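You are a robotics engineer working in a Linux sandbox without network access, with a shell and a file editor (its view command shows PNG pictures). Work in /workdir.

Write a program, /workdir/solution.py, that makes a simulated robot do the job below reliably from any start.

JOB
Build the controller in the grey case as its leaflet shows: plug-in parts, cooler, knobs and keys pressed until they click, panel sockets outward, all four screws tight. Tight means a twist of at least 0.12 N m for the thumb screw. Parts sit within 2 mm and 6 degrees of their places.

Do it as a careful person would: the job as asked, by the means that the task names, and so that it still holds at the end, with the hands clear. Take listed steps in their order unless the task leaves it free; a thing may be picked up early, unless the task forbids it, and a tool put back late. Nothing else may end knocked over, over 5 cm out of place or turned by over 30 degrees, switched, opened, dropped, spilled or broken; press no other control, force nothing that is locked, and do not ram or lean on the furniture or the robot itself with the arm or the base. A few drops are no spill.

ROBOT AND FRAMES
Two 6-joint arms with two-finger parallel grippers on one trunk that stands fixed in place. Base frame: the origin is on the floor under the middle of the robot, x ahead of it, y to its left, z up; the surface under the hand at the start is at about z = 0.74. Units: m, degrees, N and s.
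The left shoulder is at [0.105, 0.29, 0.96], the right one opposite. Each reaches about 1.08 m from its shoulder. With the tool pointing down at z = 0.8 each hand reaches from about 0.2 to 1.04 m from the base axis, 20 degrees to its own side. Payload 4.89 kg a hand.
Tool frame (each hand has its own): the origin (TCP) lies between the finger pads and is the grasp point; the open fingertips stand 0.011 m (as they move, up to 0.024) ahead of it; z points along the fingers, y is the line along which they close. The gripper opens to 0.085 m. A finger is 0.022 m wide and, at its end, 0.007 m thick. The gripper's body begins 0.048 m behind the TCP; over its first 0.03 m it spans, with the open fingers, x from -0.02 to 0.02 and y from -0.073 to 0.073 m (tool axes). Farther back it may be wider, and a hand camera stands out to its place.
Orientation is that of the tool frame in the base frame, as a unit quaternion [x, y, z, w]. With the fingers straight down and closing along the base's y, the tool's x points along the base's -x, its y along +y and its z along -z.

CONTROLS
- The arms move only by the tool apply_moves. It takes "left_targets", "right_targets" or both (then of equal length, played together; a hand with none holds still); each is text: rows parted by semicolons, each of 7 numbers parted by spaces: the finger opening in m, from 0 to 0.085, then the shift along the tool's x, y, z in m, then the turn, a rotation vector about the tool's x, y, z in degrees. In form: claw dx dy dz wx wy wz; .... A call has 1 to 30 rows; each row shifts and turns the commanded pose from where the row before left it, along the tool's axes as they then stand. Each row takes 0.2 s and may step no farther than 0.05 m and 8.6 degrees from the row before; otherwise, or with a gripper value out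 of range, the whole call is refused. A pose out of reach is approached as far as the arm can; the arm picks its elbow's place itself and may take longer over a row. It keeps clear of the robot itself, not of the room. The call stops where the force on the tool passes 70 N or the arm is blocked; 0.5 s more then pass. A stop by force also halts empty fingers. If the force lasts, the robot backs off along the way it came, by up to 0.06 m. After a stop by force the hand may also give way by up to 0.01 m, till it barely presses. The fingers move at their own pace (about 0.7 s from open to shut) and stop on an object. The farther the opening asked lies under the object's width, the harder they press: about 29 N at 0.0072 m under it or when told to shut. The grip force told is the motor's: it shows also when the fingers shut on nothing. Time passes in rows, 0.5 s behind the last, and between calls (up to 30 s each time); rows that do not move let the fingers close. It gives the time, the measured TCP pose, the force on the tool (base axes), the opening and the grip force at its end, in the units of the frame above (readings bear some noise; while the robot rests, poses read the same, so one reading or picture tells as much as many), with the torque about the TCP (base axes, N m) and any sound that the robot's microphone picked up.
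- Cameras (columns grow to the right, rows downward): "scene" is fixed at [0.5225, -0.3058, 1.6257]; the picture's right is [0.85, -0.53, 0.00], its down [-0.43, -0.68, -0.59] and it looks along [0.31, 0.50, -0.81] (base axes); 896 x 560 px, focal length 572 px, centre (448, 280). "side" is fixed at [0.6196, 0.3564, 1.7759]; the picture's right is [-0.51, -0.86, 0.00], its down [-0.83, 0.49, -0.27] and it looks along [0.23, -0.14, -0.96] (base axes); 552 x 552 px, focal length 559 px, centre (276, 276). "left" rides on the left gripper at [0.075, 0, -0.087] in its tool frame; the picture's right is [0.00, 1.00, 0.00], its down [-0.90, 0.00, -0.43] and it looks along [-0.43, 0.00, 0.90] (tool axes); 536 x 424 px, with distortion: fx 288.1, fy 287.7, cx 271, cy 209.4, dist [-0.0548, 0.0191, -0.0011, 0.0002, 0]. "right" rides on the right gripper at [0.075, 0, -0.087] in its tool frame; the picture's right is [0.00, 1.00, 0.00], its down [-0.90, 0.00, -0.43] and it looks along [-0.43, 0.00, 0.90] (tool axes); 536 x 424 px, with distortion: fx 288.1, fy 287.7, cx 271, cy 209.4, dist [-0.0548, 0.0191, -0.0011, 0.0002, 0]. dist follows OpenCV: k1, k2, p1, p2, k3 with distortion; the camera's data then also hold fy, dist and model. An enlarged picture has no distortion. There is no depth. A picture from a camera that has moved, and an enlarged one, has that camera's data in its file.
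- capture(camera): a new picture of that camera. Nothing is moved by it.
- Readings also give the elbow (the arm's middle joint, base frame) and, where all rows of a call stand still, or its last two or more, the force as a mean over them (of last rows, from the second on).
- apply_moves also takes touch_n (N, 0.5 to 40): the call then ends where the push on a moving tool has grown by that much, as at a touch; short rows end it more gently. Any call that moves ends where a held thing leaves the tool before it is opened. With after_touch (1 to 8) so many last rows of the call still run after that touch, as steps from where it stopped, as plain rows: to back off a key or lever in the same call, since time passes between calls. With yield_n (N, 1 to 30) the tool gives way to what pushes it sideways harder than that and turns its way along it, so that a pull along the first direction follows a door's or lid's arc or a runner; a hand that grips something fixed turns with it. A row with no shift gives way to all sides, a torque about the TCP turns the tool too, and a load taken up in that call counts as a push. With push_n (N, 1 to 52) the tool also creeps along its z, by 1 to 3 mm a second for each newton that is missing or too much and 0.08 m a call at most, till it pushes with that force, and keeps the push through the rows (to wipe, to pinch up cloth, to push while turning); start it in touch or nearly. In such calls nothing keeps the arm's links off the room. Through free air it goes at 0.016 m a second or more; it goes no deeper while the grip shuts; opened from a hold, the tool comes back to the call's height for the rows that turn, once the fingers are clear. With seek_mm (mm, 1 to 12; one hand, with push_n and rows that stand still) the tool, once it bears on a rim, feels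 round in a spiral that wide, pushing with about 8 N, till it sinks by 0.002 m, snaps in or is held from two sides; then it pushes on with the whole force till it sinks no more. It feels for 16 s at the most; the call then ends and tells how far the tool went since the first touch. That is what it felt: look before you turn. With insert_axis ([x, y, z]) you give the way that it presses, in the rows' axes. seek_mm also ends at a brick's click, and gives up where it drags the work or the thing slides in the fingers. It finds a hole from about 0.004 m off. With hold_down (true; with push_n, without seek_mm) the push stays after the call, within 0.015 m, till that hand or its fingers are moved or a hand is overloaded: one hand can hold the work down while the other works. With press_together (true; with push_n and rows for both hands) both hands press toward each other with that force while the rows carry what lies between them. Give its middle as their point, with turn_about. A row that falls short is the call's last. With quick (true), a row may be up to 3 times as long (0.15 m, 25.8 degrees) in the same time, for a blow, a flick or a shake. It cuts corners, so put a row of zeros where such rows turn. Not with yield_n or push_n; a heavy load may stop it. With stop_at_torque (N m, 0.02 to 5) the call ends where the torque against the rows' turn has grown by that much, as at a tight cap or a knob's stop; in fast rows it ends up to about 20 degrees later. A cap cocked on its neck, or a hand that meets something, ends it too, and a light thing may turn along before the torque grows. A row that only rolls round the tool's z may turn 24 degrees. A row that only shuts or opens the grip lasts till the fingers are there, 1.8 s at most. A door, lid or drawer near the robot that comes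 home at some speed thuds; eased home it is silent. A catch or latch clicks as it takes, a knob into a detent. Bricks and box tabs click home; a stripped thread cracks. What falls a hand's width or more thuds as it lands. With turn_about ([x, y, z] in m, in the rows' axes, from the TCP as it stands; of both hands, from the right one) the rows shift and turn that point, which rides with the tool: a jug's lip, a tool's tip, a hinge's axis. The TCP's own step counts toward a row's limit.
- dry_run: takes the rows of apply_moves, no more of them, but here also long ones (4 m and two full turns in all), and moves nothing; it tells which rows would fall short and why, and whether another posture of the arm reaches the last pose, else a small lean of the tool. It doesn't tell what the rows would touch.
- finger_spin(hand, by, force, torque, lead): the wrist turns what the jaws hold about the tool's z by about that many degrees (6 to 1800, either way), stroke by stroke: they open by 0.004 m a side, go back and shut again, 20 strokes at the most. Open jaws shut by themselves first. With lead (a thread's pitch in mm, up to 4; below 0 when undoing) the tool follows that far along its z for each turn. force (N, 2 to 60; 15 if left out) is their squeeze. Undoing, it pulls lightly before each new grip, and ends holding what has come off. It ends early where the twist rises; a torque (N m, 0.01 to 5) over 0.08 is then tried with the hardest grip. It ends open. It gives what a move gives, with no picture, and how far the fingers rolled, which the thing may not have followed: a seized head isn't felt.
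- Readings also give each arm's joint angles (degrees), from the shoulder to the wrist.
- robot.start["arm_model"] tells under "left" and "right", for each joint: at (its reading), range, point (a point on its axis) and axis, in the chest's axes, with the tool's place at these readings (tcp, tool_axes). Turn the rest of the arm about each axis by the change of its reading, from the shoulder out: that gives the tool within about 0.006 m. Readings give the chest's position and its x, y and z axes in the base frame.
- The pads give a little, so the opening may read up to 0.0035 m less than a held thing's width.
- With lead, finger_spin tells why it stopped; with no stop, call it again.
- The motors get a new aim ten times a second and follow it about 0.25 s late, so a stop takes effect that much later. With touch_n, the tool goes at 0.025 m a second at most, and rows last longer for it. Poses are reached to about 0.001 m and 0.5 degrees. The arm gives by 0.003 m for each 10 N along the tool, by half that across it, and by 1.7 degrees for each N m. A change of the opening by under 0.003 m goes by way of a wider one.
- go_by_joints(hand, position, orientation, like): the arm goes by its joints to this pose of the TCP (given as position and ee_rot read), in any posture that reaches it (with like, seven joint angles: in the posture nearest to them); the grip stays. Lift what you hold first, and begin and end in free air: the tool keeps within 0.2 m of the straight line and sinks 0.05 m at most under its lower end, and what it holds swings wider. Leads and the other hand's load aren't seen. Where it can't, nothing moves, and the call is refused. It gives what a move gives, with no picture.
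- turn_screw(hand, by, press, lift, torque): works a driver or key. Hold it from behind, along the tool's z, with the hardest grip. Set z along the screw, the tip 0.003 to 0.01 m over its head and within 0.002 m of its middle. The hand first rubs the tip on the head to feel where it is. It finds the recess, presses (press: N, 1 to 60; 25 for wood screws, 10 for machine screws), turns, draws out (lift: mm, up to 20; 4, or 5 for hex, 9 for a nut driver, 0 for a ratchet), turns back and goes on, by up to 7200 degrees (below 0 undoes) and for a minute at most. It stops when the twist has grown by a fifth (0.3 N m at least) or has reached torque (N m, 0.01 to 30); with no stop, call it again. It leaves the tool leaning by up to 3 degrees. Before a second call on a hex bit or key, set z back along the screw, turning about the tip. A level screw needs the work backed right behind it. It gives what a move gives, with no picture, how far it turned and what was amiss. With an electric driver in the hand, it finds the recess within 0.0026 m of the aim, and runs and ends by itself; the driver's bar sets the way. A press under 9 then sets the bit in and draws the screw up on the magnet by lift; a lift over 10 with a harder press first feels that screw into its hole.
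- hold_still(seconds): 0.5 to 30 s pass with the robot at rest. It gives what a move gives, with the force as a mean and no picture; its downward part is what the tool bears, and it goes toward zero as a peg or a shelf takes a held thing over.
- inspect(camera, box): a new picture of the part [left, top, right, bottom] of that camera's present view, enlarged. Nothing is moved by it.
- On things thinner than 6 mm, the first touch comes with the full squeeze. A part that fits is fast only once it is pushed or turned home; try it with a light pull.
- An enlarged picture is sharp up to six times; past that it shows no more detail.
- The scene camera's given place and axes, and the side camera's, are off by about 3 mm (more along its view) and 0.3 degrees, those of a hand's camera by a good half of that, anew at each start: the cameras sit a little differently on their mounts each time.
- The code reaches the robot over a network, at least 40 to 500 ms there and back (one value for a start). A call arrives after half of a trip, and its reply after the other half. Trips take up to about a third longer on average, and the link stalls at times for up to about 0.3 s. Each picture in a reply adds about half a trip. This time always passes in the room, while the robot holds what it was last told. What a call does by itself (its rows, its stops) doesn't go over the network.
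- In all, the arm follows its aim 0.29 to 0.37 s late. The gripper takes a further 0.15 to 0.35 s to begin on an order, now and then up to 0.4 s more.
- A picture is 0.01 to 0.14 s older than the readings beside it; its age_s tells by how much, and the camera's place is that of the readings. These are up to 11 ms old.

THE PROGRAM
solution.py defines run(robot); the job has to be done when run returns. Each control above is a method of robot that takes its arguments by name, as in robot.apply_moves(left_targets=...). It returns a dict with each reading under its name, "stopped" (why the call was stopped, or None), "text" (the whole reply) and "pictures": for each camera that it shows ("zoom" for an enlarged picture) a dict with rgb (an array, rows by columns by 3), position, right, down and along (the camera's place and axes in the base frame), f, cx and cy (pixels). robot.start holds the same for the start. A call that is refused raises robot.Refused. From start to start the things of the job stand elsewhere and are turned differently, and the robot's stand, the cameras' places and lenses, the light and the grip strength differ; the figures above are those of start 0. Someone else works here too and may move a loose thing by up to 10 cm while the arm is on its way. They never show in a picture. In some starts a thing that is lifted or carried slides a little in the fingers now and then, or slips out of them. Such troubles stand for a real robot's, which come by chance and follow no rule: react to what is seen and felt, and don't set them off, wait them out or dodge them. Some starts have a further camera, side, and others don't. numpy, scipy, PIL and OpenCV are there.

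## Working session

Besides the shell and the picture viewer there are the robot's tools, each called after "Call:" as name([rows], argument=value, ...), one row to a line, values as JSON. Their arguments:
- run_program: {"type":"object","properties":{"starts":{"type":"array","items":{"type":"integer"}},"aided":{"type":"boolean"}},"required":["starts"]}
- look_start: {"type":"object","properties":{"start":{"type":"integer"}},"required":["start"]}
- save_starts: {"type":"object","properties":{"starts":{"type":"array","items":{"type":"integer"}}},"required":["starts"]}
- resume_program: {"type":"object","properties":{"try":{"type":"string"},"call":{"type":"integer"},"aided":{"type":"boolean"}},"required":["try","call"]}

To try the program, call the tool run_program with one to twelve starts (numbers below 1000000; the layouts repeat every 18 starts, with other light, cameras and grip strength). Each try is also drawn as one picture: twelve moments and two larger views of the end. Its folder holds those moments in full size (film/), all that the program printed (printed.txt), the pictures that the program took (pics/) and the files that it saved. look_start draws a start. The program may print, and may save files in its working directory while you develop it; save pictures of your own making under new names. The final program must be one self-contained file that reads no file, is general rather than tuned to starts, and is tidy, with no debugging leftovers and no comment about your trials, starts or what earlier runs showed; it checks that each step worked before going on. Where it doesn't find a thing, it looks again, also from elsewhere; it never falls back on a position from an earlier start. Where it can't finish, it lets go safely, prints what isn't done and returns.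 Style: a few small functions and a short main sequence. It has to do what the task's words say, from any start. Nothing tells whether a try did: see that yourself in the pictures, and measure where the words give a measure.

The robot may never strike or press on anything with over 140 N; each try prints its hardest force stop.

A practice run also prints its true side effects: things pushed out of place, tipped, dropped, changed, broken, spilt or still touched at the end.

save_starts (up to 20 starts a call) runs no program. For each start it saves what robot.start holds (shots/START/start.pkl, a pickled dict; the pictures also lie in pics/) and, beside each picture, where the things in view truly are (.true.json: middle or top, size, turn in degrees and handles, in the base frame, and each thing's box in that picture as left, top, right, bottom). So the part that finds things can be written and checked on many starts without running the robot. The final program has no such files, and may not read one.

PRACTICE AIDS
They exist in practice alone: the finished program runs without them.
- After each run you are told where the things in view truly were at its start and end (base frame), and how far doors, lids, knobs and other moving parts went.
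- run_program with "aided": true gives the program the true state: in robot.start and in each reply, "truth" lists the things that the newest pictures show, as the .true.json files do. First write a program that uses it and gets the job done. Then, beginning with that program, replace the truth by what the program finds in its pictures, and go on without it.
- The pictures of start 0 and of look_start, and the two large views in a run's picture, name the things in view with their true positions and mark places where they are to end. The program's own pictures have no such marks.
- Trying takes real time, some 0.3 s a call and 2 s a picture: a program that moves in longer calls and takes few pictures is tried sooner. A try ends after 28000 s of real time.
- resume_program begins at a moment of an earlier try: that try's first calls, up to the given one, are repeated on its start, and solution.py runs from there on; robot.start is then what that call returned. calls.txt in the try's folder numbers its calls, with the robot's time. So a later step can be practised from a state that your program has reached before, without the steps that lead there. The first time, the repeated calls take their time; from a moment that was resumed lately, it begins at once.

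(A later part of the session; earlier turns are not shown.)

```bash
cd /workdir && cat s/fa_plan.py s/g_act.py
```

```text
# ---------------------------------------------------------------- planning for a part that lies astray

Pinch = namedtuple('Pinch', 'grasp width opening worth rest', defaults=[0, None])
WAYS_UP = [frame(), frame(roll=90), frame(roll=-90), frame(pitch=90), frame(pitch=-90), frame(roll=180)]


def pinches(part):
    """All ways to take the part from above between two parallel faces, with how well they hold."""
    skin, middle = part.shape.skin(1.2), part.shape.bounds()[0]
    axes = [*(ALL_ROUND[:6] if part.alike is ALL_ROUND else ALL_ROUND[:6:3]), frame(roll=90)]
    for turn in (axis @ frame(pitch=angle) for axis in axes for angle in range(0, 360, 5)):
        down = -(part.pose @ turn)[2, 2]
        if down < 0.47 or abs((part.pose @ turn)[2, 1]) > 0.65:
            continue
        points, centre = carried(inv(turn), skin), carried(inv(turn), middle)
        for x in centre[0] + np.linspace(-1, 1, 11) * min(np.ptp(points[:, 0]) / 2, 80):
            beside, y, z = (points[abs(points[:, 0] - x) < 16] - (x, 0, 0)).T
            under = abs(beside) < 12.5
            for depth in z[under].min() + np.r_[3:18, 18:26:2]:
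                spanned, pads = y[under & (z < depth + 1)], (abs(beside) < 10.5) & (z < depth - 0.3)
                low, high = spanned.min(), spanned.max()
                sides = pads & (y < low + 0.4), pads & (y > high - 0.4)
                contact, touched = min(map(np.count_nonzero, sides)), sides[0] | sides[1]
                on_slope = 1 < np.ptp(y[z < depth + 6]) - (high - low) < 12
                if contact >= 10 and high - low < 60 and not on_slope:
                    lever = norm([x + beside[touched].mean() - centre[0], z[touched].mean() - centre[2]])
                    grasp = turn @ frame(x, (low + high) / 2, depth - tip(high - low))
                    for side, (room, bonus) in itertools.product(HALF_TURNS, ((9, 10), (4, 0))):
                        worth = 4 * np.sqrt(min(contact, 100)) - 0.5 * lever + 15 * down + bonus
                        yield Pinch(grasp @ side, high - low, high - low + room, worth)


def free_pinches(relief, where, options):
    """Those of the pinches for which there is room with the part in this pose, the best first."""
    free, key = [], lambda pinch: (round(pinch.width), round(pinch.opening))
    for size, lot in itertools.groupby(sorted(options, key=key), key):
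        lot = list(lot)
        poses = where @ np.array([pinch.grasp for pinch in lot])
        for back in 0, 10, 25:
            room = relief.clears(poses @ frame(z=-back), *size)
            lot, poses = list(itertools.compress(lot, room)), poses[room]
        free += [pinch for pinch, pose in zip(lot, poses) if relief.reaches(pose)]
    return sorted(free, key=lambda pinch: -pinch.worth)


def usual_pinch(part):
    return Pinch(part.grasp, part.width, part.width + 7, rest=part.home_pose)


def free_spots(relief):
    """The five widest patches of bare mat within easy reach."""
    bare = (abs(relief.under(PLAN) - relief.table) < 1) & (abs(PLAN - (750, 230)) < (170, 350)).all(2)
    room = cv2.distanceTransform(np.uint8(bare), cv2.DIST_L2, 3) - norm(PLAN - SHOULDER[:2], axis=2) / 60
    for _ in range(5):
        spot = PLAN[np.unravel_index(room.argmax(), room.shape)]
        room[norm(PLAN - spot, axis=2) < 50] = -np.inf
        yield spot


def resting_places(relief, part, seats):
    """Poses to put the part down in: the upright ones, those on its side, and those upside down."""
    skin, middle = part.shape.skin(20), part.shape.bounds()[0]
    ranks, spots = ([], [], []), list(free_spots(relief))
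    for way in WAYS_UP:
        rank = 1 - round(max((way @ turn)[2, 2] for turn in part.alike))
        lying = frame(*-carried(way, middle)[:2], relief.table - carried(way, skin)[:, 2].min()) @ way
        rests = [frame(*spot) @ turn @ lying for spot in spots for turn in ALL_ROUND]
        if rank or part.stands:
            ranks[rank].extend(rest for rest in rests if norm(between(rest, part.pose)) > 50)
    pockets = [raised(seat, 3.5) for seat in seats] + [part.home_pose]
    ranks[0].extend(pocket @ turn for pocket in pockets for turn in part.alike)
    return [np.reshape(rests, (-1, 4, 4)) for rests in ranks]


def with_rest(relief, rests, options, lean):
    """The first of the pinches with the first rest at which the fingers lie level and the arm has room, or None."""
    for pinch in options:
        upward = (rests @ pinch.grasp)[:, 2]
        level = rests[(abs(upward[:, 1]) < 0.2) & (-upward[:, 2] > np.cos(np.radians(lean)))]
        for rest in level[relief.clears(level @ pinch.grasp, pinch.width, pinch.width + 8)]:
            if relief.reaches(rest @ pinch.grasp) and abs(posture(rest @ pinch.grasp).roll) < 140:
                return pinch._replace(rest=rest)
    return None


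def leaves_an_end(part, pinch):
    """Whether the right hand can take the part out of this pinch."""
    if part.shape is CARD:
        return abs(pinch.grasp[2, 1]) > 0.9 and abs(pinch.grasp[0, 2]) < 0.3
    return part.end and abs(pinch.grasp[0, 2]) < 0.65 and abs(pinch.grasp[0, 1]) < 0.5


def best_pinch(bench, part):
    """The usual pinch if there is room for it, else one that brings the part upright or at least into the open."""
    relief, usual = bench.relief(part), usual_pinch(part)
    if part.alike is ALL_ROUND and abs(part.pose[2, 2]) < 0.95:
        part.offset = part.offset @ frame(yaw=np.degrees(np.arctan2(part.pose[2, 1], part.pose[2, 0])))

    def untried(options):
        return [pinch for pinch in free_pinches(relief, part.pose, options) if
                all(norm(between(miss, part.pose @ pinch.grasp) * [1, 1, 1, 0.3, 0.3, 0.3]) > 3 for miss in bench.misses)]

    for pinch in untried([usual._replace(grasp=turn @ part.grasp, opening=part.width + room,
                                         worth=100 * room - abs(posture(part.pose @ turn @ part.grasp).roll))
                          for turn in part.alike for room in (7, 4) if (part.pose @ turn)[2, 2] > 0.75]):
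        part.offset = part.offset @ pinch.grasp @ inv(part.grasp)
        return pinch._replace(grasp=part.grasp)
    options = [] if part.size else untried(pinches(part))
    handed = next((pinch for pinch in options if leaves_an_end(part, pinch)), None)
    if handed or 'panel' in part.name:
        return handed
    seats = [twin.host.pose @ twin.seat for twin in bench.parts if twin.shape is part.shape and twin.base is not twin.host]
    upright, aside, overturned = resting_places(relief, part, seats)
    cramped = relief.under(carried(part.pose, part.shape.bounds()[0]), 40) > bench.table + 1
    plans = [(upright, 55, 62), (upright, 48, 91), (aside, 48 if cramped else 99, 62),
             (upright, 0, 91), (aside, 0, 91), (overturned, 0, 91)]
    return next(filter(None, (with_rest(relief, rests, [pinch for pinch in options if pinch.worth > worth], lean)
                              for rests, worth, lean in plans)), None)


def best_drag(relief, part):
    """A pose of the shut fingers on the part and a shift that draws it into the open, or None."""
    skin, (middle, radius) = carried(part.pose, part.shape.skin(3)), part.shape.bounds()
    sample = [] if part.size else sorted(pinches(part), key=lambda pinch: -pinch.worth)[:2000:7]
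    shifts = []
    for way in (frame(yaw=heading(part.pose) + yaw)[:3, 0] for yaw in range(0, 360, 30)):
        for distance in range(5, 125, 5):
            moved = skin + distance * way
            if (relief.under(moved, -1) > moved[:, 2] + 2).mean() > (relief.under(skin, -1) > skin[:, 2] + 2).mean() + 0.002:
                break
            x, y, _ = moved.mean(0)
            if distance % 20 == 0 and 620 < x < 940 and -120 < y < 560:
                pinchable = bool(free_pinches(relief, frame(*(distance - 8) * way) @ part.pose, sample))
                bare = np.mean(relief.under(moved, 14) < relief.table + 1)
                shifts.append((100 * pinchable + 60 * bare - 0.1 * distance - 0.1 * abs(x - 760), distance * way))
    for _, shift in sorted(shifts, key=lambda pair: -pair[0]):
        for along, lean, yaw in itertools.product((0, 0.4, -0.4, 0.7, -0.7), (0, 30), range(-150, 151, 30)):
            point = carried(part.pose, middle + (along * radius, 0, 0))
            top = skin[norm(skin[:, :2] - point[:2], axis=1) < 8, 2].max(initial=0)
            poses = np.array([tool(*point[:2] + k * shift[:2], top, yaw, lean) @ frame(z=-tip(0) - lean / 6)
                              for k in np.linspace(0, 1, 9)])
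            if relief.clears(poses, 0, 0).all() and all(map(relief.reaches, poses[::8])):
                return poses[0], shift
    return None


# ---------------------------------------------------------------- sliding things into reach

PARKED = tool(400, -500, 1050)
BEHIND_CASE = np.array([875, 160])


def slide(bench, thing, way, span, height, lean, force):
    """Holds the thing between the shut fingers of both hands, span apart, and slides it along the way."""
    hands = {bench.hand: -1, bench.helper: 1}

    def hold(side, slack, rise=0):
        fingertip = frame(side * (span / 2 + slack), 0, height + rise, 90, roll=10 * side)
        return fingertip @ tool(0, 0, 0, 0, lean) @ frame(z=-tip(0))

    def go(slack, rise=0, step=40):
        if not play({hand: path([hand.aim, thing.pose @ hold(side, slack, rise)], step) for hand, side in hands.items()}):
            raise Trouble(f'a hand was stopped beside the {thing.name}')

    for hand in hands:
        hand.opening = 0
    go(7, 100)
    go(7, step=15)
    for squeeze in 2, 4, 5.5, 7:
        go(-squeeze)
        if sum((thing.pose[:3, 0] * side) @ hand.force for hand, side in hands.items()) > 2 * force:
            break
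    poses = path([thing.pose, *way], 8)
    play({hand: [pose @ hold(side, -squeeze) for pose in poses] for hand, side in hands.items()})
    thing.offset = way[-1]
    go(7)
    go(7, 120)
    bench.helper.move(PARKED)


def outline(thing, pose, margin=0):
    return carried(pose, rim(0, 0, 0, *np.add(thing.size, 2 * margin)).edges[:, :3])


def bring_case(bench):
    case, board, cover = (bench.things[name] for name in ('case', 'board', 'cover'))
    y = (outline(board, board.home_pose)[:, 1].min() + outline(cover, cover.home_pose)[:, 1].max()) / 2
    bench.hover(case, viewpoint(np.array([0, 0, 20]), 90, 8, 260))
    goal = frame(680, y, bench.table, -90)
    if norm(between(case.pose, goal)) > 12:
        slide(bench, case, [goal], 221.2, 36, 25, 11)


def lane(bench):
    """The poses by which the panel pad passes the cover to the room behind the case."""
    pad, cover = bench.things['panel pad'], bench.things['cover']
    (_, y, z), yaw = pad.pose[:3, 3], heading(pad.pose)

    def clear(pose):
        return not (abs(carried(inv(cover.home_pose), outline(pad, pose, 10))[:, :2]) < np.divide(cover.size, 2)).all(1).any()

    way = [pad.pose]
    for k in np.linspace(0, 1, 7)[1:]:
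        poses = [frame(x, y + k * (BEHIND_CASE[1] - y), z, yaw + min(1, 2 * k) * (-90 - yaw))
                 for x in range(BEHIND_CASE[0], 1000, 5)]
        way.append(next(filter(clear, poses), poses[-1]))
    return way


def is_brought(pad):
    return norm(pad.pose[:2, 3] - BEHIND_CASE) < 35


def bring_panel_pad(bench):
    pad = bench.things['panel pad']
    if not is_brought(pad):
        bench.hover(pad, viewpoint(np.zeros(3), 75, 18, 260))
        way = lane(bench)
        bench.trail = bench.trail or way
        slide(bench, pad, way, 220.8, -6.5, 12, 8)


def return_panel_pad(bench):
    pad = bench.things['panel pad']
    if bench.trail and norm(between(pad.pose, bench.trail[0])) > 20:
        bench.hover(pad, viewpoint(np.zeros(3), 75, 18, 260))
        slide(bench, pad, bench.trail[::-1], 220.8, -6.5, 12, 8)


def bring_parts_pad(bench):
    """Draws the pad nearer by the power brick, which sits in its middle, if its far row is hard to reach."""
    hand, pad, brick = bench.hand, bench.things['parts pad'], bench.things['power brick']
    far = max(norm(t.pose[:2, 3] - SHOULDER[:2]) for t in bench.parts if t.base is pad)
    if far > 890:
        approach(bench, brick)
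        close_on(bench, brick)
        shift = frame(-min(far - 885, 40))
        hand.move(shift @ hand.aim, step=5, rest=1)
        pad.offset = shift @ pad.offset
        hand.grip(brick.width + 9)
        hand.move(raised(hand.aim, 40))


# ---------------------------------------------------------------- taking and putting down

AS_TAKEN, AS_SLID, LOOSELY = (1, 1, 0, 0, 0, 0), (0.3, 0.3, 3, 0, 0.7, 0), (3, 1, 3, 1, 3, 1)
AROUND = [(0, 0), (1, 0), (-1, 0), (0, 1), (0, -1), (1, 1), (-1, -1), (1, -1), (-1, 1), (2, 0), (-2, 0), (0, 2), (0, -2)]


def approach(bench, part):
    """Goes over the part where it waits, and makes sure that it is there."""
    above = raised(part.pose @ part.grasp, 55)
    if part.base:
        bench.hover(part.base, inv(part.base.pose) @ above, part.width + 7)
    else:
        bench.travel(above, part.width + 7)
    if not bench.look(part):
        raise Trouble(f'the {part.name} is not where it was')
    part.pinch = usual_pinch(part)


def close_on(bench, part):
    """Goes around the part and takes it; a part that lies is taken as low as the ground allows."""
    hand, grasp, lower = bench.hand, part.pose @ part.pinch.grasp, 1.5 * (part.pose[2, 2] < 0.5)
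    bench.misses.append(grasp)
    hand.move(grasp @ frame(z=-25))
    hand.settle(raised(grasp @ frame(z=-24), -lower), 0.7)
    if hand.feel(raised(grasp, -lower), 3 if part.astray else 25) > 2 + 2 * lower:
        raise Trouble(f'the fingers met something by the {part.name}')
    hand.take(part.pinch.width)
    bench.misses.clear()


def fetch(bench, part):
    """Takes the part by the pinch chosen for it and lifts it."""
    hand = bench.hand
    if part.astray:
        bench.travel(raised(part.pose @ part.pinch.grasp @ frame(z=-25), 30), part.pinch.opening)
    close_on(bench, part)
    miss = between(part.pose @ part.pinch.grasp, hand.at) * [1, 0, 1, 0, 1, 0]
    note('grasp', between(part.pose @ part.pinch.grasp, hand.at), hand.gap)
    part.base, part.offset = hand, inv(part.pinch.grasp @ twist(miss))
    if bench.helper.held:
        withdraw(bench.helper)
    in_hand(bench, part, AS_TAKEN)
    hand.move(raised(hand.aim, 15), step=5)


def in_hand(bench, part, doubt):
    """Corrects by a picture how the part lies in the fingers; a far slide counts only if it fits clearly better."""
    shape, doubt = part.shape.at(part.offset), LOOSELY if part.size else doubt
    picture = bench.picture(shape.at(bench.hand.at).edges[:, :3])
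    near, far = (fit([picture], shape, picture.tool, bench.error, doubt=doubt, reach=reach, spans=(10, 7, 5, 3, 3))
                 for reach in (0, 30))
    found = far if far.share > near.share + 0.1 else near
    if found.share > 0.4:
        part.offset = inv(picture.tool) @ found.pose @ part.offset


def let_go(hand, part):
    part.base, part.offset, part.astray = None, part.pose, True
    hand.grip(min(part.pinch.width + 8, 85))


def feel_in(hand, poses, above, below, **options):
    """Feels down from above each of these poses in turn; tells whether it got in at one."""
    for pose in poses:
        hand.settle(raised(pose, above), 0.35)
        short = hand.feel(raised(pose, -below), **options)
        note('down', round(short, 1), (hand.at - poses[0])[:3, 3])
        if short < 2.8:
            return True
    return False


def put_down(bench, part):
    """Lowers the part to its resting place, feeling for the pocket if it has one."""
    hand, rest = bench.hand, part.pinch.rest
    bench.travel(raised(rest @ inv(part.offset), 55))
    in_hand(bench, part, (1.5, 0.3, 1.5, 0.5, 3, 0.5))
    goal, lead = rest @ inv(part.offset), min(part.lead, 15) + 2
    hand.move(raised(goal, lead + 2), step=15)
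    shifts = 0.9 * carried(frame(yaw=heading(rest)), [(*step, 0) for step in AROUND + AROUND[:1]])
    feel_in(hand, [frame(*shift) @ goal for shift in shifts], lead, 1)
    let_go(hand, part)
    hand.move(raised(hand.aim, 45), step=15)


def drag(bench, part):
    """Draws a part that the fingers cannot get around into the open, with the fingertips on top of it."""
    hand, way = bench.hand, best_drag(bench.relief(part), part)
    if way is None:
        raise DeadEnd(f'the {part.name} lies where the fingers cannot get it')
    touch, shift = way
    note('drag', touch[:3, 3], shift)
    bench.travel(raised(touch, 25), 0)
    hand.feel(raised(touch, -6), 3)
    hand.move(frame(*shift) @ hand.aim, step=5, push_n=5)
    hand.aim = hand.at
    part.offset = frame(*shift) @ part.offset


def make_room(bench, part):
    """Takes the panel pad away if the part lies between it and the case; else draws the part out."""
    pad = bench.things['panel pad']
    x, y, z = carried(inv(pad.pose) @ part.pose, part.shape.bounds()[0])
    if is_brought(pad) and abs(x) < 160 and -125 < y < -70 and z < 15:
        return_panel_pad(bench)
    else:
        drag(bench, part)


# ---------------------------------------------------------------- turning a flat part upright between the hands

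MEETING = tool(680, 0, 960, 45, 90)


def roll_to(helper, roll, back=0):
    now = between(MEETING, helper.aim)[5]
    helper.move(*[MEETING @ frame(z=-back, yaw=yaw) for yaw in np.linspace(now, roll, 4)], rest=1)


def withdraw(helper):
    helper.grip(32)
    helper.move(helper.aim @ frame(z=-90))
    roll_to(helper, 0, 150)
    helper.move(PARKED)


def hand_over(bench, part):
    """The right hand takes the part by one end and rolls it upright."""
    hand, helper, grasp = bench.hand, bench.helper, inv(part.offset)
    end = -np.sign(grasp[0, 3] + carried(grasp, (40, 0, -90))[0])
    hold = tool(end * part.end[0], 0, part.end[1], 90 + 90 * end, 90) @ frame(z=-tip(0))
    roll = min(range(-165, 166, 5), key=lambda roll: (MEETING @ frame(yaw=roll) @ inv(hold) @ grasp)[2, 2])
    bench.travel(MEETING @ frame(yaw=roll) @ inv(hold) @ grasp)
    helper.move(MEETING @ frame(z=-150), opening=32)
    roll_to(helper, roll, 40)
    if helper.feel(part.pose @ hold, 5) > 3:
        raise Trouble(f'the right hand met something by the {part.name}')
    helper.take(2.4)
    part.base, part.offset = helper, inv(hold)
    hand.grip(part.pinch.width + 16)
    hand.move(hand.aim @ frame(z=-130))
    roll_to(helper, 0)


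def sight_in_helper(bench, part):
    """Looks how the part lies in the right hand, and rolls it over if it is upside down."""
    for _ in range(3):
        pictures = bench.close_ups(carried(part.pose, part.shape.bounds()[0]), 120)
        found = best_fit(pictures, part, [part.pose], bench.error, Shape(), lambda found: found.share > 0.5)
        if found:
            part.offset = min((inv(bench.helper.at) @ found.pose @ turn for turn in part.alike), key=lambda pose: pose[2, 0])
            if found.pose[2, 2] > 0:
                part.pinch = usual_pinch(part)
                return
            roll_to(bench.helper, 168 if abs(between(MEETING, bench.helper.aim)[5]) < 90 else 0)
    raise Trouble(f'the {part.name} is not to be seen in the right hand')


# ---------------------------------------------------------------- building in

def enter_grooves(hand, part, goal):
    """A panel pivots in the fingers if one end misses its groove, so it is felt in, shifting one end or the other."""
    poses = [goal @ frame(0, (a + b) / 2, 0, (a - b) * 0.3) for a, b in AROUND * 2]
    if not feel_in(hand, [raised(pose, part.lead) for pose in poses], 4, 8, step=1, force=1.8):
        raise Trouble(f'the {part.name} does not find its grooves')


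def insert(bench, part):
    """Brings the held part into its guides and pushes it down them."""
    hand, host, clicks = bench.hand, part.host, bench.hand.clicks
    above = raised(part.seat @ inv(part.offset), 62)
    if part.name == 'cover':
        bench.travel(host.pose @ above)
    else:
        bench.hover(host, above)
    in_hand(bench, part, AS_SLID)
    goal = host.pose @ part.seat @ inv(part.offset)
    aside = frame(*host.pose[:3, 0] * (-3 if part.name == 'fan' else 0))
    hand.move(aside @ raised(goal, 62), aside @ raised(goal, part.lead + 4), step=15)
    if 'panel' in part.name:
        enter_grooves(hand, part, goal)
    else:
        hand.settle(raised(goal, part.lead + 3))
    note('over', between(goal, hand.at))
    short = hand.push(10, goal)
    note('light', between(goal, hand.at), hand.clicks - clicks)
    if short > part.slack and 'panel' not in part.name:
        short = hand.push(12, goal, seek_mm=3)
        note('seek', between(goal, hand.at), hand.clicks - clicks)
    if hand.clicks == clicks and not -5 < short < part.slack + 1:
        raise Trouble(f'the {part.name} does not go into its place')
    for force in 15, 20:
        if part.latches and hand.clicks == clicks:
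            hand.push(force, goal)
            note('hard', force, between(goal, hand.at), hand.clicks - clicks)


def tighten(bench, part):
    hand = bench.hand
    hand.held = 0
    for _ in range(7):
        hand.read(bench.robot.finger_spin(hand='left', by=1800, torque=0.18, lead=0.7))
        hand.aim = hand.at
        if hand.stopped:
            return
    raise DeadEnd(f'the {part.name} does not get tight')


def press(bench, part):
    """Presses on the part with the shut fingers; tells whether it then stands at the height of its seat."""
    hand = bench.hand
    top = part.host.pose @ part.seat @ tool(*part.grasp[:2, 3], part.top + tip(0), heading(part.grasp) + 180)
    hand.move(raised(top, 12), rest=1)
    hand.grip(0)
    short = hand.push(35 if part.latches else 8, top)
    note('top', between(top, hand.at))
    return abs(short) < 1.8


def in_grooves(bench, part):
    """Tells from above whether both ends of the panel are in their grooves."""
    bench.hover(part.host, viewpoint(part.seat[:3, 3] * (1, 0.8, 1), 90, 0, 260))
    part.offset = part.host.pose @ part.seat
    found = bench.sees(part, (0, 10, 0, 0, 0, 5))
    note('grooves', between(part.offset, found.pose), found.share)
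    return found.share > 0.3 and abs(carried(inv(part.offset) @ found.pose, [(-90, 0, 0), (90, 0, 0)])[:, 1]).max() < 2.8


def place(bench, part):
    hand, clicks = bench.hand, bench.hand.clicks
    insert(bench, part)
    if 'screw' in part.name:
        tighten(bench, part)
    let_go(hand, part)
    seated = (part.latches and hand.clicks > clicks) or press(bench, part)
    hand.move(raised(hand.aim, 50), rest=1)
    if not seated or 'panel' in part.name and not in_grooves(bench, part):
        raise (DeadEnd if 'screw' in part.name else Trouble)(f'the {part.name} does not sit right')
    part.base, part.offset = part.host, part.seat


def pick_up(bench, part):
    """Gets the part into the left hand, wherever it is; a part that lies wedged is only drawn out."""
    over_host = viewpoint(part.seat[:3, 3] / 2, 90, 0, 240)
    if part.base is bench.helper:
        sight_in_helper(bench, part)
    elif part.astray:
        bench.locate(part)
        bench.travel(part.host.pose @ over_host)
        bench.look(part.host)
        part.pinch = best_pinch(bench, part)
        note('plan', part.pose[:3, 3], round(part.pose[2, 2], 2), part.pinch and (round(part.pinch.width), round(part.pinch.worth), (part.pose @ part.pinch.grasp)[2, 2].round(2), None if part.pinch.rest is None else (part.pinch.rest[:3, 3].round(), part.pinch.rest[2, 2].round(), (part.pinch.rest @ part.pinch.grasp)[2, 2].round(2))))
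        if part.pinch is None:
            return make_room(bench, part)
    else:
        if part.base is bench.things['panel pad']:
            insist(bring_panel_pad, bench)
        if part.name == 'cover':
            bench.hover(part.host, over_host)
        approach(bench, part)
    fetch(bench, part)


def back_off(bench):
    """Frees both hands after a step that did not work."""
    hand, helper = bench.hand, bench.helper
    for arm in hand, helper:
        arm.aim = arm.at
    if helper.at[2, 2] > -0.5 and not helper.held:
        withdraw(helper)
    elif not helper.held:
        helper.move(raised(helper.aim, max(0, bench.table + 160 - helper.aim[2, 3])), PARKED)
    hand.move(raised(hand.aim, max(20, bench.table + 135 - hand.aim[2, 3])), step=20)


def build_in(bench, part):
    hand, failures = bench.hand, 0
    bench.overviews.append(bench.overview())
    for _ in range(14):
        try:
            if part.base in (hand, bench.helper) and not part.base.held:
                part.base, part.offset, part.astray = None, part.pose, True
            if part.base is not hand:
                pick_up(bench, part)
            if part.base is not hand:
                continue
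            if part.pinch.grasp is part.grasp and failures < 2:
                failures += 1
                return place(bench, part)
            failures = 0
            (hand_over if part.pinch.rest is None else put_down)(bench, part)
        except Trouble as trouble:
            note('TROUBLE', trouble)
            part.astray = True
            insist(back_off, bench)
    raise DeadEnd(f'the {part.name} could not be built in')


def insist(step, bench):
    """Does the step, and again if it did not work."""
    for last in False, False, True:
        try:
            return step(bench)
        except Trouble as trouble:
            note('TROUBLE', step.__name__, trouble)
            if last:
                raise DeadEnd(trouble) from trouble
            if step is not back_off:
                back_off(bench)
```

```bash
cd /workdir && cat s/h_run.py w/harness.py w/t14.py; cat /tmp/r.py; cat w/ev2; ls runs | tail -30
```

```text
def get_to_know(bench):
    bench.helper.move(PARKED)
    bench.survey(*[thing for thing in bench.things.values() if thing.size])
    bench.calibrate()


def clear_away(bench):
    """Puts down what a hand still holds and the panel pad back, and takes the hands away."""
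    for part in bench.parts:
        if part.base is bench.helper and bench.helper.held:
            pick_up(bench, part)
        if part.base is bench.hand and bench.hand.held:
            if part.pinch.rest is None:
                part.pinch = part.pinch._replace(rest=frame(*next(free_spots(bench.relief(part))), bench.table + 8, 0, 0, 90))
            put_down(bench, part)
    return_panel_pad(bench)
    bench.travel(tool(600, 480, bench.table + 300), 85)


def run(robot):
    bench = Bench(robot)
    before = {'board': [get_to_know, bring_case], 'power brick': [bring_parts_pad], 'black panel': [bring_case, bring_panel_pad]}
    try:
        for part in bench.parts:
            for step in before.get(part.name, []):
                insist(step, bench)
            build_in(bench, part)
    except (DeadEnd, robot.Refused) as reason:
        print(f'Stopped: {reason}. Not built in:', ', '.join(p.name for p in bench.parts if p.base is not p.host))
    try:
        insist(clear_away, bench)
    except (DeadEnd, robot.Refused) as reason:
        print(f'Not cleared away: {reason}.')


# ---- development harness
import time as _time, pickle as _pickle, sys as _sys
np.set_printoptions(precision=2, suppress=True, linewidth=220)
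class _Log:
    n = 0; t = 0; lines = []; robot = None; pic = 0; bench = None; truth = None
def note(*a):
    _Log.lines.append(f'[{_Log.n} {_Log.t:.0f}s] ' + ' '.join(str(x) for x in a))
    with open('log.txt', 'a') as f: f.write(_Log.lines[-1] + '\n')
class _Proxy:
    def __init__(s, r): s._r = r; s.start = r.start; s.Refused = r.Refused
    def __getattr__(s, name):
        def call(**kw):
            r = getattr(s._r, name)(**kw); _Log.n += 1; _Log.t = r.get('time', _Log.t); _Log.truth = r.get('truth') or _Log.truth
            if 'left_position' in r:
                extra = [l[:500] for l in r['text'].split('\n') if l and not l.startswith(('left_', 'right_', 'time', 'chest', 'left joints', 'right joints'))]
                opts = {k: v for k, v in kw.items() if 'targets' not in k}
                rows = kw.get('left_targets', kw.get('right_targets', '')).count(';') + 1
                note('   .', name[:6], rows, opts or '', np.array(r['left_position']) * 1e3, 'f', np.array(r['left_ft_force']), f"g {r['left_finger_gap']*1e3:.1f}/{r['left_grasp_force']:.0f}", *(['R', np.array(r['right_position']) * 1e3, np.array(r['right_ft_force'])] if 'right_targets' in kw else []), *extra)
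            return r
        return call
_play = play
def play(paths, **o):
    ok = _play(paths, **o); h = _Log.bench.hand
    if h in paths and ok and 'push_n' not in o: note('      e', between(paths[h][-1], h.at), len(paths[h]))
    return ok
_fit = fit
def fit(pictures, shape, pose, error, around=Shape(), *a, **kw):
    out = _fit(pictures, shape, pose, error, around, *a, **kw)
    who = _sys._getframe(1).f_code.co_name
    if who not in ('<listcomp>', 'best'): note('  fit', who, between(pose, out[0]), f'{out[2]:.2f}', out[1] if who == 'calibrate' else '')
    if who == '<listcomp>' or who == 'best': return out
    p = pictures[-1]; im = np.clip(p.image[..., ::-1], 0, 255).astype(np.uint8).copy(); S = shape.at(out[0]); S = Shape(S.facing(p.pose[:3, 3]), S.boxes); k = p.shows(S.edges[:, :3], out[1], around + S)
    if k.any():
        o, h = peaks(profiles(p, shape, out[0], out[1], around, 3)[0])
        for u, oo, hh in zip(p.project(S.edges[k, :3], out[1]), o, h): cv2.circle(im, (int(u[0] * 8), int(u[1] * 8)), 9, (0, 255, 0) if abs(oo) < 1 and hh > 3 else (0, 0, 255), -1, cv2.LINE_AA, 3)
    cv2.imwrite(f'fit{_Log.n:04d}_{who}.jpg', im)
    return out
_best_fit = best_fit
def best_fit(pictures, part, guesses, error, around, accept):
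    t0 = _time.time(); out = _best_fit(pictures, part, guesses, error, around, accept); ims = []
    for p in pictures:
        im = np.clip(p.image[..., ::-1], 0, 255).astype(np.uint8).copy()
        if out:
            S = part.shape.at(out.pose); E = S.facing(p.pose[:3, 3]); E = E[p.shows(E[:, :3], error, around + S)]
            for u in p.project(E[:, :3], error): cv2.circle(im, (int(u[0] * 8), int(u[1] * 8)), 10, (0, 255, 0), -1, cv2.LINE_AA, 3)
        ims.append(im)
    cv2.imwrite(f'loc{_Log.n:04d}.jpg', np.hstack(ims))
    c = out and carried(out.pose, part.shape.bounds()[0]); T = _Log.truth and (_Log.truth['things'] if isinstance(_Log.truth, dict) else _Log.truth)
    tr = out and T and min(T, key=lambda t: norm(np.array(t['centre']) * 1e3 - c))
    note('SIGHT', part.name, out and (round(float(out.share), 2), out.count, c, round(np.degrees(np.arccos(out.pose[2, 2])))), tr and (tr['name'], round(norm(np.array(tr['centre']) * 1e3 - c), 1), tr.get('tilt')))
    return out
def _state(b):
    return dict(things={n: (getattr(t.base, 'name', getattr(t.base, 'side', None)), t.offset, getattr(t, 'astray', 0), getattr(t, 'pinch', None) and (tuple(t.pinch), t.pinch.grasp is t.grasp)) for n, t in b.things.items()}, error=b.error, table=b.table, misses=b.misses,
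                hands=[(h.opening, h.held) for h in (b.hand, b.helper)], trail=b.trail)
def _restore(b, path):
    s = _pickle.load(open(path, 'rb')); b.error, b.table, b.trail = s['error'], s['table'], s['trail']
    for h, v in zip((b.hand, b.helper), s['hands']): h.opening, h.held = v
    for n, (base, off, astray, pinch) in s['things'].items():
        t = b.things[n]; t.base, t.offset, t.astray = dict(b.things, left=b.hand, right=b.helper).get(base), off, astray
        if pinch: t.pinch = Pinch(*pinch[0])._replace(**({'grasp': t.grasp} if pinch[1] else {}))
def _traced(f):
    def g(bench, *a, **k):
        note('==', f.__name__, *[x.name for x in a if hasattr(x, 'name')])
        with open(f'state{_Log.n:04d}.pkl', 'wb') as o: _pickle.dump(_state(bench), o)
        return f(bench, *a, **k)
    return g
for _n in ('pick_up', 'place', 'slide', 'bring_panel_pad', 'build_in', 'put_down', 'hand_over', 'drag'):
    if _n in globals(): globals()[_n] = _traced(globals()[_n])
_Bench = Bench
class Bench(_Bench):
    def __init__(s, robot): _Bench.__init__(s, robot); _Log.bench = s
_run = run
def run(robot):
    t0 = _time.time()
    try: globals().get('test', _run)(_Proxy(robot))
    except Exception:
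        import traceback; note('CRASH', traceback.format_exc()); print(traceback.format_exc()[-600:])
    note('real', round(_time.time() - t0))
# practice: lets parts go somewhere on their real way, so that the recovery is exercised
PLANS=[['battery','blue panel','screw 1','left knob'],['relay','black panel','screw 2','red key'],['power brick','blue panel','screw 3','right knob'],
       ['board','fan','blue panel','screw 4'],['blue card','cooler','cover','green key'],['red card','black panel','screw 1','right knob']]
_insert=insert
def insert(bench,part):
    hand=bench.hand
    if part.name in _Log.todo:
        _Log.todo.remove(part.name)
        a=raised(hand.aim,bench.table+135-hand.aim[2,3]); g=raised(part.host.pose@part.seat@inv(part.offset),62); b=raised(g,max(0,bench.table+135-g[2,3]))
        P=path([hand.aim,a,b,g],40); k=int(_Log.rng.integers(1,len(P)))
        play({hand:P[:k]}); hand.held=0; hand.opening=min(85,part.width+14); play({hand:P[k:k+3]+P[k:k+3][-1:]*2})
        note('DROP',part.name,k,len(P)); raise Trouble('practice drop')
    return _insert(bench,part)
def tighten(bench,part):
    bench.hand.held=0; bench.hand.read(bench.robot.finger_spin(hand='left', by=720, torque=0.18, lead=0.7)); bench.hand.aim=bench.hand.at
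_press=press
def press(bench,part): return 'screw' in part.name or _press(bench,part)
_build_in=build_in
def build_in(bench,part):
    if ('screw' in part.name or 'knob' in part.name or 'key' in part.name) and part.name not in _Log.all: return
    try: _build_in(bench,part)
    except DeadEnd as e:
        note('DEADEND',e); print('DEADEND',e)
        if part.base in (bench.hand,bench.helper) or part.name in('board','cover'): raise
        part.base,part.offset=part.host,raised(part.seat,-100); back_off(bench)
def test(robot):
    seed=int(abs(robot.start['left_position'][0]*1e6+robot.start['right_position'][1]*1e7+np.sum(robot.start['pictures']['left']['rgb'][::50,::50],dtype=float))); _Log.rng=np.random.default_rng(seed)
    _Log.todo=list(PLANS[seed%len(PLANS)]); _Log.all=list(_Log.todo); note('PLAN',_Log.todo); _run(robot)
exec(open('/workdir/w/sm.py').read()); exec(open('/workdir/w/ev_ds.py').read())
L=[]
def note(*a):
    if a[0]=='sunk': L.append(a[1:])
for d in sys.argv[1:]:
  for e in events('/workdir/runs/'+d):
    if 'None None' in e['line']: continue
    b,P,part,spot=setup(e)
    if part.base is b.helper or 'z= ' in e['line']: continue
    if aim(P)[2]>900: continue
    part.base,part.offset=None,frame(0,0,0)
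    L.clear(); f=sight(P,b,part,spot)
    print(e['line'][:90],spot.round(),'=>',f and (round(float(f.share),2),f.count,carried(f.pose,part.shape.bounds()[0]).round()),[(float(a),int(u),float(s)) for a,u,s in sorted(L,key=lambda x:-x[2])[:2]],flush=True)
#!/bin/bash
# terse events
cd /workdir; W=400 w/ev "$@" | grep -v "\] down\|seek\|practice drop\|slide case\|== drag" | python3 -c "
import sys,re
out=[];nn=0
for l in sys.stdin:
    l=l.strip()
    if 'None None' in l: nn+=1; continue
    l=re.sub(r' \d+s\]',']',l); l=re.sub(r'(\d\d\d)\.\d*',r'\1',l); l=re.sub(r'[()\[\],\x27]','',l); l=re.sub(' +',' ',l)
    print((f'(none x{nn}) ' if nn else '')+l); nn=0
"
023_start36
024_start35
024_start36
025_start37
025_start38
025_start39
026_start37
026_start38
026_start39
026_start40
027_start52
027_start53
027_start54
027_start55
027_start56
027_start57
027_start58
027_start59
027_start60
027_start61
027_start62
027_start63
028_start64
028_start65
028_start66
028_start67
028_start68
028_start69
028_start70
028_start71
```

```bash
cd /workdir && cat w/sm.py w/ev_ds.py w/ed.py; ls runs; for s in 64 67 70; do echo "--- $s"; w/ev2 028_start$s | cut -c1-170; done
```

```text
# offline: load solution + harness, restore a state
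import pickle,os,glob,json,sys,time
os.makedirs('/tmp/sm',exist_ok=True); os.chdir('/tmp/sm')
exec(open('/workdir/solution.py').read())
class R:
    start=pickle.load(open('/workdir/shots/0/start.pkl','rb')); Refused=Exception
def load(run,state):
    b=Bench(R()); _restore(b,f'/workdir/runs/{run}/state{state:04d}.pkl'); return b
def zooms(run,gap=85):
    out=[]
    for f in sorted(glob.glob(f'/workdir/runs/{run}/pics/*_zoom.png'),key=lambda f:int(os.path.basename(f).split('_')[0])):
        out.append(f)
    return out
def pic(f,gap=85):
    data=json.load(open(f[:-3]+'json')); data['rgb']=cv2.imread(f)[...,::-1]; return Picture(data,gap)
# events: every SIGHT of a run with its pictures, state and the logged truth
import re
def events(d):
    calls=[l for l in open(d+'/calls.txt') if re.match(r'\s*\d+',l)]
    ins=[int(re.match(r'\s*(\d+)',l).group(1)) for l in calls if 'inspect' in l]
    Z=sorted(glob.glob(d+'/pics/*_zoom.png'),key=lambda f:int(os.path.basename(f).split('_')[0]))
    assert len(Z)==len(ins),(len(Z),len(ins))
    states=sorted(glob.glob(d+'/state*.pkl')); out=[]
    for l in open(d+'/log.txt'):
        m=re.match(r'\[(\d+) \d+s\] SIGHT (.*?) (None|\()(.*)',l)
        if not m: continue
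        n=int(m.group(1)); k=[i for i,c in enumerate(ins) if c<=n][-5:]
        st=[s for s in states if int(s[-8:-4])<n][-1]
        out.append(dict(d=d,n=n,part=m.group(2),pics=[Z[i] for i in k],state=st,line=re.sub(r'np.float64|array| +(?= )','',l.strip())))
    return out
def aim(P):
    A=sum(np.eye(3)-np.outer(p.pose[:3,2],p.pose[:3,2]) for p in P); b=sum((np.eye(3)-np.outer(p.pose[:3,2],p.pose[:3,2]))@p.pose[:3,3] for p in P)
    return np.linalg.solve(A,b)
def setup(e):
    b=Bench(R()); _restore(b,e['state']); P=[pic(f) for f in e['pics']]; part=b.things[e['part']]
    return b,P,part,aim(P)[:2]
def sub(p,a,b,new):
    p='/workdir/'+p; s=open(p).read(); i=s.index(a); j=s.index(b,i) if b else len(s); open(p,'w').write(s[:i]+new+s[j:])
def rep(p,a,new,n=1):
    p='/workdir/'+p; s=open(p).read(); assert a in s,a; assert n==0 or s.count(a)==n,(a,s.count(a)); open(p,'w').write(s.replace(a,new))
002_start7
003_start7
004_start3
005_start0
006_start6
007_start16
008_start3
009_start3
010_start12
010_start14
010_start6
010_start9
011_start14
011_start6
012_start14
012_start6
013_start1
013_start10
013_start12
013_start17
013_start4
013_start6
014_start6
015_start6
016_start6
017_start4
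017_start6
018_start19
018_start20
018_start4
018_start6
019_start19
019_start21
019_start23
019_start25
019_start26
019_start27
019_start28
019_start29
019_start30
019_start31
019_start33
019_start35
020_start36
020_start37
020_start38
020_start39
020_start41
020_start44
020_start47
020_start51
021_start36
021_start37
021_start38
021_start39
021_start40
021_start41
021_start42
021_start44
021_start47
021_start51
022_start35
022_start36
022_start37
023_start35
023_start36
024_start35
024_start36
025_start37
025_start38
025_start39
026_start37
026_start38
026_start39
026_start40
027_start52
027_start53
027_start54
027_start55
027_start56
027_start57
027_start58
027_start59
027_start60
027_start61
027_start62
027_start63
028_start64
028_start65
028_start66
028_start67
028_start68
028_start69
028_start70
028_start71
--- 64
0 PLAN relay black panel screw 2 red key
153 DROP relay 7 15
(none x2) 195 SIGHT relay 0.88 506 833 277 750 90 plug-in relay 1.4 90
197 plan 823 286 750 0.0 15 60 -0.87 839 276 769 1.0 -0.5
204 == put_down relay
205 TROUBLE the part has slipped out of the fingers
(none x2) 245 SIGHT relay 0.89 483 881 281 748 89 plug-in relay 0.4 90
247 plan 890 271 748 0.01 21 63 -0.97 647 513 769 1.0 -0.26
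254 == put_down relay
280 SIGHT relay 0.93 404 645 512 754 1 plug-in relay 1.1 0
282 plan 645 512 768 1.0 21 679 -1.0 884 483 776 1.0 -1.0
420 TROUBLE the fan does not sit right
438 SIGHT fan 0.78 486 679 90.69 766 95 case fan 0.5 85
440 plan 677 70.86 764 -0.08 40 60 -0.85 819 276 760 0.0 -0.5
446 TROUBLE the fingers did not get the part as they should
464 SIGHT fan 0.85 489 679 90.04 766 86 case fan 1.3 85
466 plan 680 109 767 0.07 40 39 -0.98 647 513 780 1.0 -0.26
479 TROUBLE the fingers met something by the fan
497 SIGHT fan 0.9 447 679 89.98 766 85 case fan 1.3 85
499 plan 680 109 767 0.08 40 46 -0.96 647 513 780 1.0 -0.34
506 TROUBLE the fingers met something by the fan
524 SIGHT fan 0.91 469 679 89.88 766 95 case fan 1.4 85
526 plan 679 70. 764 -0.08 40 36 -0.96 647 513 740 -1.0 -0.34
535 == put_down fan
561 SIGHT fan 0.85 504 644 512 759 90 case fan 0.8 0
563 plan 644 512 779 1.0 40 542 -1.0 943 390 783 1.0 -1.0
619 == slide panel pad
648 DROP black panel 1 8
667 SIGHT black panel 0.51 428 885 189 764 5 input panel 29.6 2
678 SIGHT black panel 0.44 638 887 182 771 2 input panel 24.3 2
689 SIGHT black panel 0.86 468 960 159 745 111 output panel 0.9 111
691 plan 981 159 740 -0.35 None
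691 DEADEND the black panel lies where the fingers cannot get it
807 DROP screw 2 9 10
(none x2) 847 SIGHT screw 2 0.81 363 621 142 799 89 thumb screw 1.1 90
849 plan 621 132 800 0.02 15 57 -0.83 745 256 807 1.0 -0.57
861 == put_down screw 2
885 SIGHT screw 2 0.78 249 745 255 797 4 thumb screw 1.7 0
887 plan 745 256 807 1.0 16 698 -1.0 834 212 765 1.0 -1.0
928 TROUBLE the fingers did not get the part as they should
(none x2) 968 SIGHT red key 0.88 274 876 411 759 2 key cap 0.7 0
970 plan 876 412 765 1.0 15 688 -1.0 832 380 766 1.0 -1.0
982 DROP red key 5 12
(none x1) 1011 SIGHT red key 0.51 166 831 407 753 27 key cap 12.1 0
(none x1) 1033 SIGHT red key 0.91 380 781 308 747 90 key cap 0.6 90
1035 plan 786 304 747 0.0 14 54 -0.99 647 147 809 1.0 -0.17
1050 == put_down red key
1085 SIGHT red key 0.89 333 646 146 800 2 key cap 0.9 0
1087 plan 646 146 807 1.0 15 685 -1.0 832 380 766 1.0 -1.0
1122 == slide panel pad
1131 real 2440
--- 67
0 PLAN battery blue panel screw 1 left knob
75 DROP battery 6 11
93 SIGHT battery 0.45 338 714 173 766 1 controller case 38.1 0
104 SIGHT battery 0.44 341 681 191 774 25 main board 3.3 0
115 SIGHT battery 0.5 358 911 405 769 41 power brick 33.4 0
126 SIGHT battery 0.91 476 762 396 747 90 backup battery 0.9 90
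128 plan 777 398 747 0.01 31 65 -1.0 849 250 747 0.0 -1.0
135 == put_down battery
171 SIGHT battery 0.9 454 836 256 747 89 backup battery 0.7 90
173 plan 849 249 747 0.01 29 60 -0.91 743 369 770 1.0 -0.42
181 TROUBLE the fingers did not get the part as they should
(none x1) 211 SIGHT battery 0.55 264 909 409 761 7 power brick 27.1 0
222 SIGHT battery 0.9 450 793 172 747 90 backup battery 0.8 90
224 plan 806 164 747 0.01 29 61 -0.87 836 258 770 1.0 -0.5
235 == put_down battery
262 SIGHT battery 0.8 406 836 256 755 1 backup battery 0.7 0
264 plan 836 256 770 1.0 29 612 -1.0 914 389 778 1.0 -1.0
477 == slide panel pad
559 DROP blue panel 6 10
577 SIGHT blue panel 0.56 396 647 191 781 73 main board 35.1 0
588 SIGHT blue panel 0.58 408 646 196 784 84 main board 36.4 0
599 SIGHT blue panel 0.42 496 891 160 750 18 thumb screw 77.5 0
610 SIGHT blue panel 0.53 407 646 199 783 98 main board 36.2 0
621 SIGHT blue panel 0.5 355 652 195 774 133 main board 29.3 0
(none x1) 634 plan 666 193 789 0.11 42 64 -0.99 None
644 TROUBLE the fingers did not get the part as they should
662 SIGHT blue panel 0.55 379 647 191 782 94 main board 35.8 0
673 SIGHT blue panel 0.42 486 891 160 750 19 thumb screw 77.7 0
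684 SIGHT blue panel 0.61 457 647 194 785 87 main board 36.6 0
695 SIGHT blue panel 0.58 350 648 197 782 86 main board 35.4 0
(none x1) 708 plan 668 195 786 0.07 42 64 -1.0 None
715 TROUBLE the fingers did not get the part as they should
733 SIGHT blue panel 0.6 406 652 191 781 98 main board 31.0 0
744 SIGHT blue panel 0.41 504 891 160 750 19 thumb screw 77.6 0
755 SIGHT blue panel 0.59 437 651 192 785 93 main board 32.4 0
766 SIGHT blue panel 0.65 412 651 191 782 85 main board 31.7 0
768 plan 672 188 786 0.09 42 64 -1.0 None
776 TROUBLE the fingers did not get the part as they should
794 SIGHT blue panel 0.64 397 660 197 780 78 main board 28.9 0
805 SIGHT blue panel 0.88 420 701 192 784 90 input panel 1.0 90
807 plan 722 189 786 0.0 42 64 -1.0 None
816 == hand_over blue panel
834 SIGHT blue panel 0.76 1090 752 69.86 964 179 input panel 1.4 179
846 SIGHT blue panel 0.81 1062 749 73.82 961 12 input panel 1.3 12
941 DROP screw 1 5 6
(none x2) 981 SIGHT screw 1 0.79 386 750 350 750 178 thumb screw 1.0 180
983 plan 751 349 739 -1.0 15 59 -0.97 646 351 747 0.0 -0.26
993 == put_down screw 1
1044 SIGHT screw 1 0.71 327 638 349 747 88 thumb screw 1.0 90
1046 plan 649 349 747 0.03 15 63 -1.0 629 100 807 1.0 -0.0
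1055 == put_down screw 1
1081 SIGHT screw 1 0.76 251 628 99.93 797 3 thumb screw 1.3 0
1083 plan 628 100 808 1.0 16 687 -1.0 834 247 765 1.0 -1.0
1134 DROP left knob 7 9
1152 SIGHT left knob 0.93 341 670 233 800 1 plug-in relay 37.6 4
1154 plan 670 233 809 1.0 21 691 -1.0 837 109 770 1.0 -1.0
1180 == slide panel pad
1190 real 2804
--- 70
0 PLAN power brick blue panel screw 3 right knob
112 DROP power brick 5 9
(none x2) 152 SIGHT power brick 0.77 557 765 331 749 90 power brick 1.0 90
154 plan 774 323 749 -0.0 25 64 -1.0 833 102 749 0.0 -1.0
162 == put_down power brick
192 SIGHT power brick 0.88 530 831 90.31 749 90 power brick 1.3 90
194 plan 832 102 749 -0.0 32 60 -0.87 836 291 764 1.0 -0.5
204 == put_down power brick
229 SIGHT power brick 0.92 462 834 292 752 1 power brick 1.9 0
231 plan 834 292 764 1.0 32 611 -1.0 862 447 771 1.0 -1.0
420 == slide panel pad
502 DROP blue panel 4 10
520 SIGHT blue panel 0.41 303 630 194 761 50 controller case 52.7 0
531 SIGHT blue panel 0.48 480 890 158 749 22 thumb screw 76.6 0
542 SIGHT blue panel 0.58 349 736 205 780 65 output panel 22.9 0
553 SIGHT blue panel 0.49 438 730 202 789 101 input card 31.2 0
(none x3) 597 SIGHT blue panel 0.49 1114 1011 246 739 18 thumb screw 177 0
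608 SIGHT blue panel 0.51 1136 1009 262 743 16 thumb screw 175 0
610 plan 1001 262 763 0.96 None
610 DEADEND the blue panel lies where the fingers cannot get it
667 DROP screw 3 5 6
685 SIGHT screw 3 0.76 292 770 115 749 89 input panel 68.6 90
696 SIGHT screw 3 0.69 315 769 110 751 164 backup battery 70.7 1
698 plan 769 112 741 -0.96 15 50 -0.91 642 357 747 0.0 -0.26
707 == put_down screw 3
740 SIGHT screw 3 0.75 355 644 358 747 88 plug-in relay 104 1
742 plan 642 347 747 0.03 15 63 -1.0 620 113 807 1.0 -0.0
752 == put_down screw 3
899 SIGHT screw 3 0.84 251 620 112 796 2 case fan 67.9 0
901 plan 620 112 807 1.0 16 686 -1.0 834 178 764 1.0 -1.0
949 DROP right knob 3 9
(none x2) 989 SIGHT right knob 0.96 377 786 62.89 747 179 backup battery 116 1
991 plan 786 63. 739 -1.0 19 50 -0.91 638 357 749 0.0 -0.42
1001 == put_down right knob
1028 SIGHT right knob 0.92 391 627 356 749 86 plug-in relay 109 1
1030 plan 636 356 749 0.06 19 51 -0.87 645 260 813 1.0 -0.09
1040 == put_down right knob
1271 SIGHT right knob 0.89 377 657 246 800 91 plug-in relay 39.9 1
1273 plan 664 241 800 -0.01 19 63 -0.96 645 260 813 1.0 -0.26
1281 == put_down right knob
1332 SIGHT right knob 0.92 423 644 259 802 1 plug-in relay 46.7 1
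1334 plan 644 259 810 1.0 21 685 -1.0 834 71. 769 1.0 -1.0
1355 == slide panel pad
1364 real 2957
```

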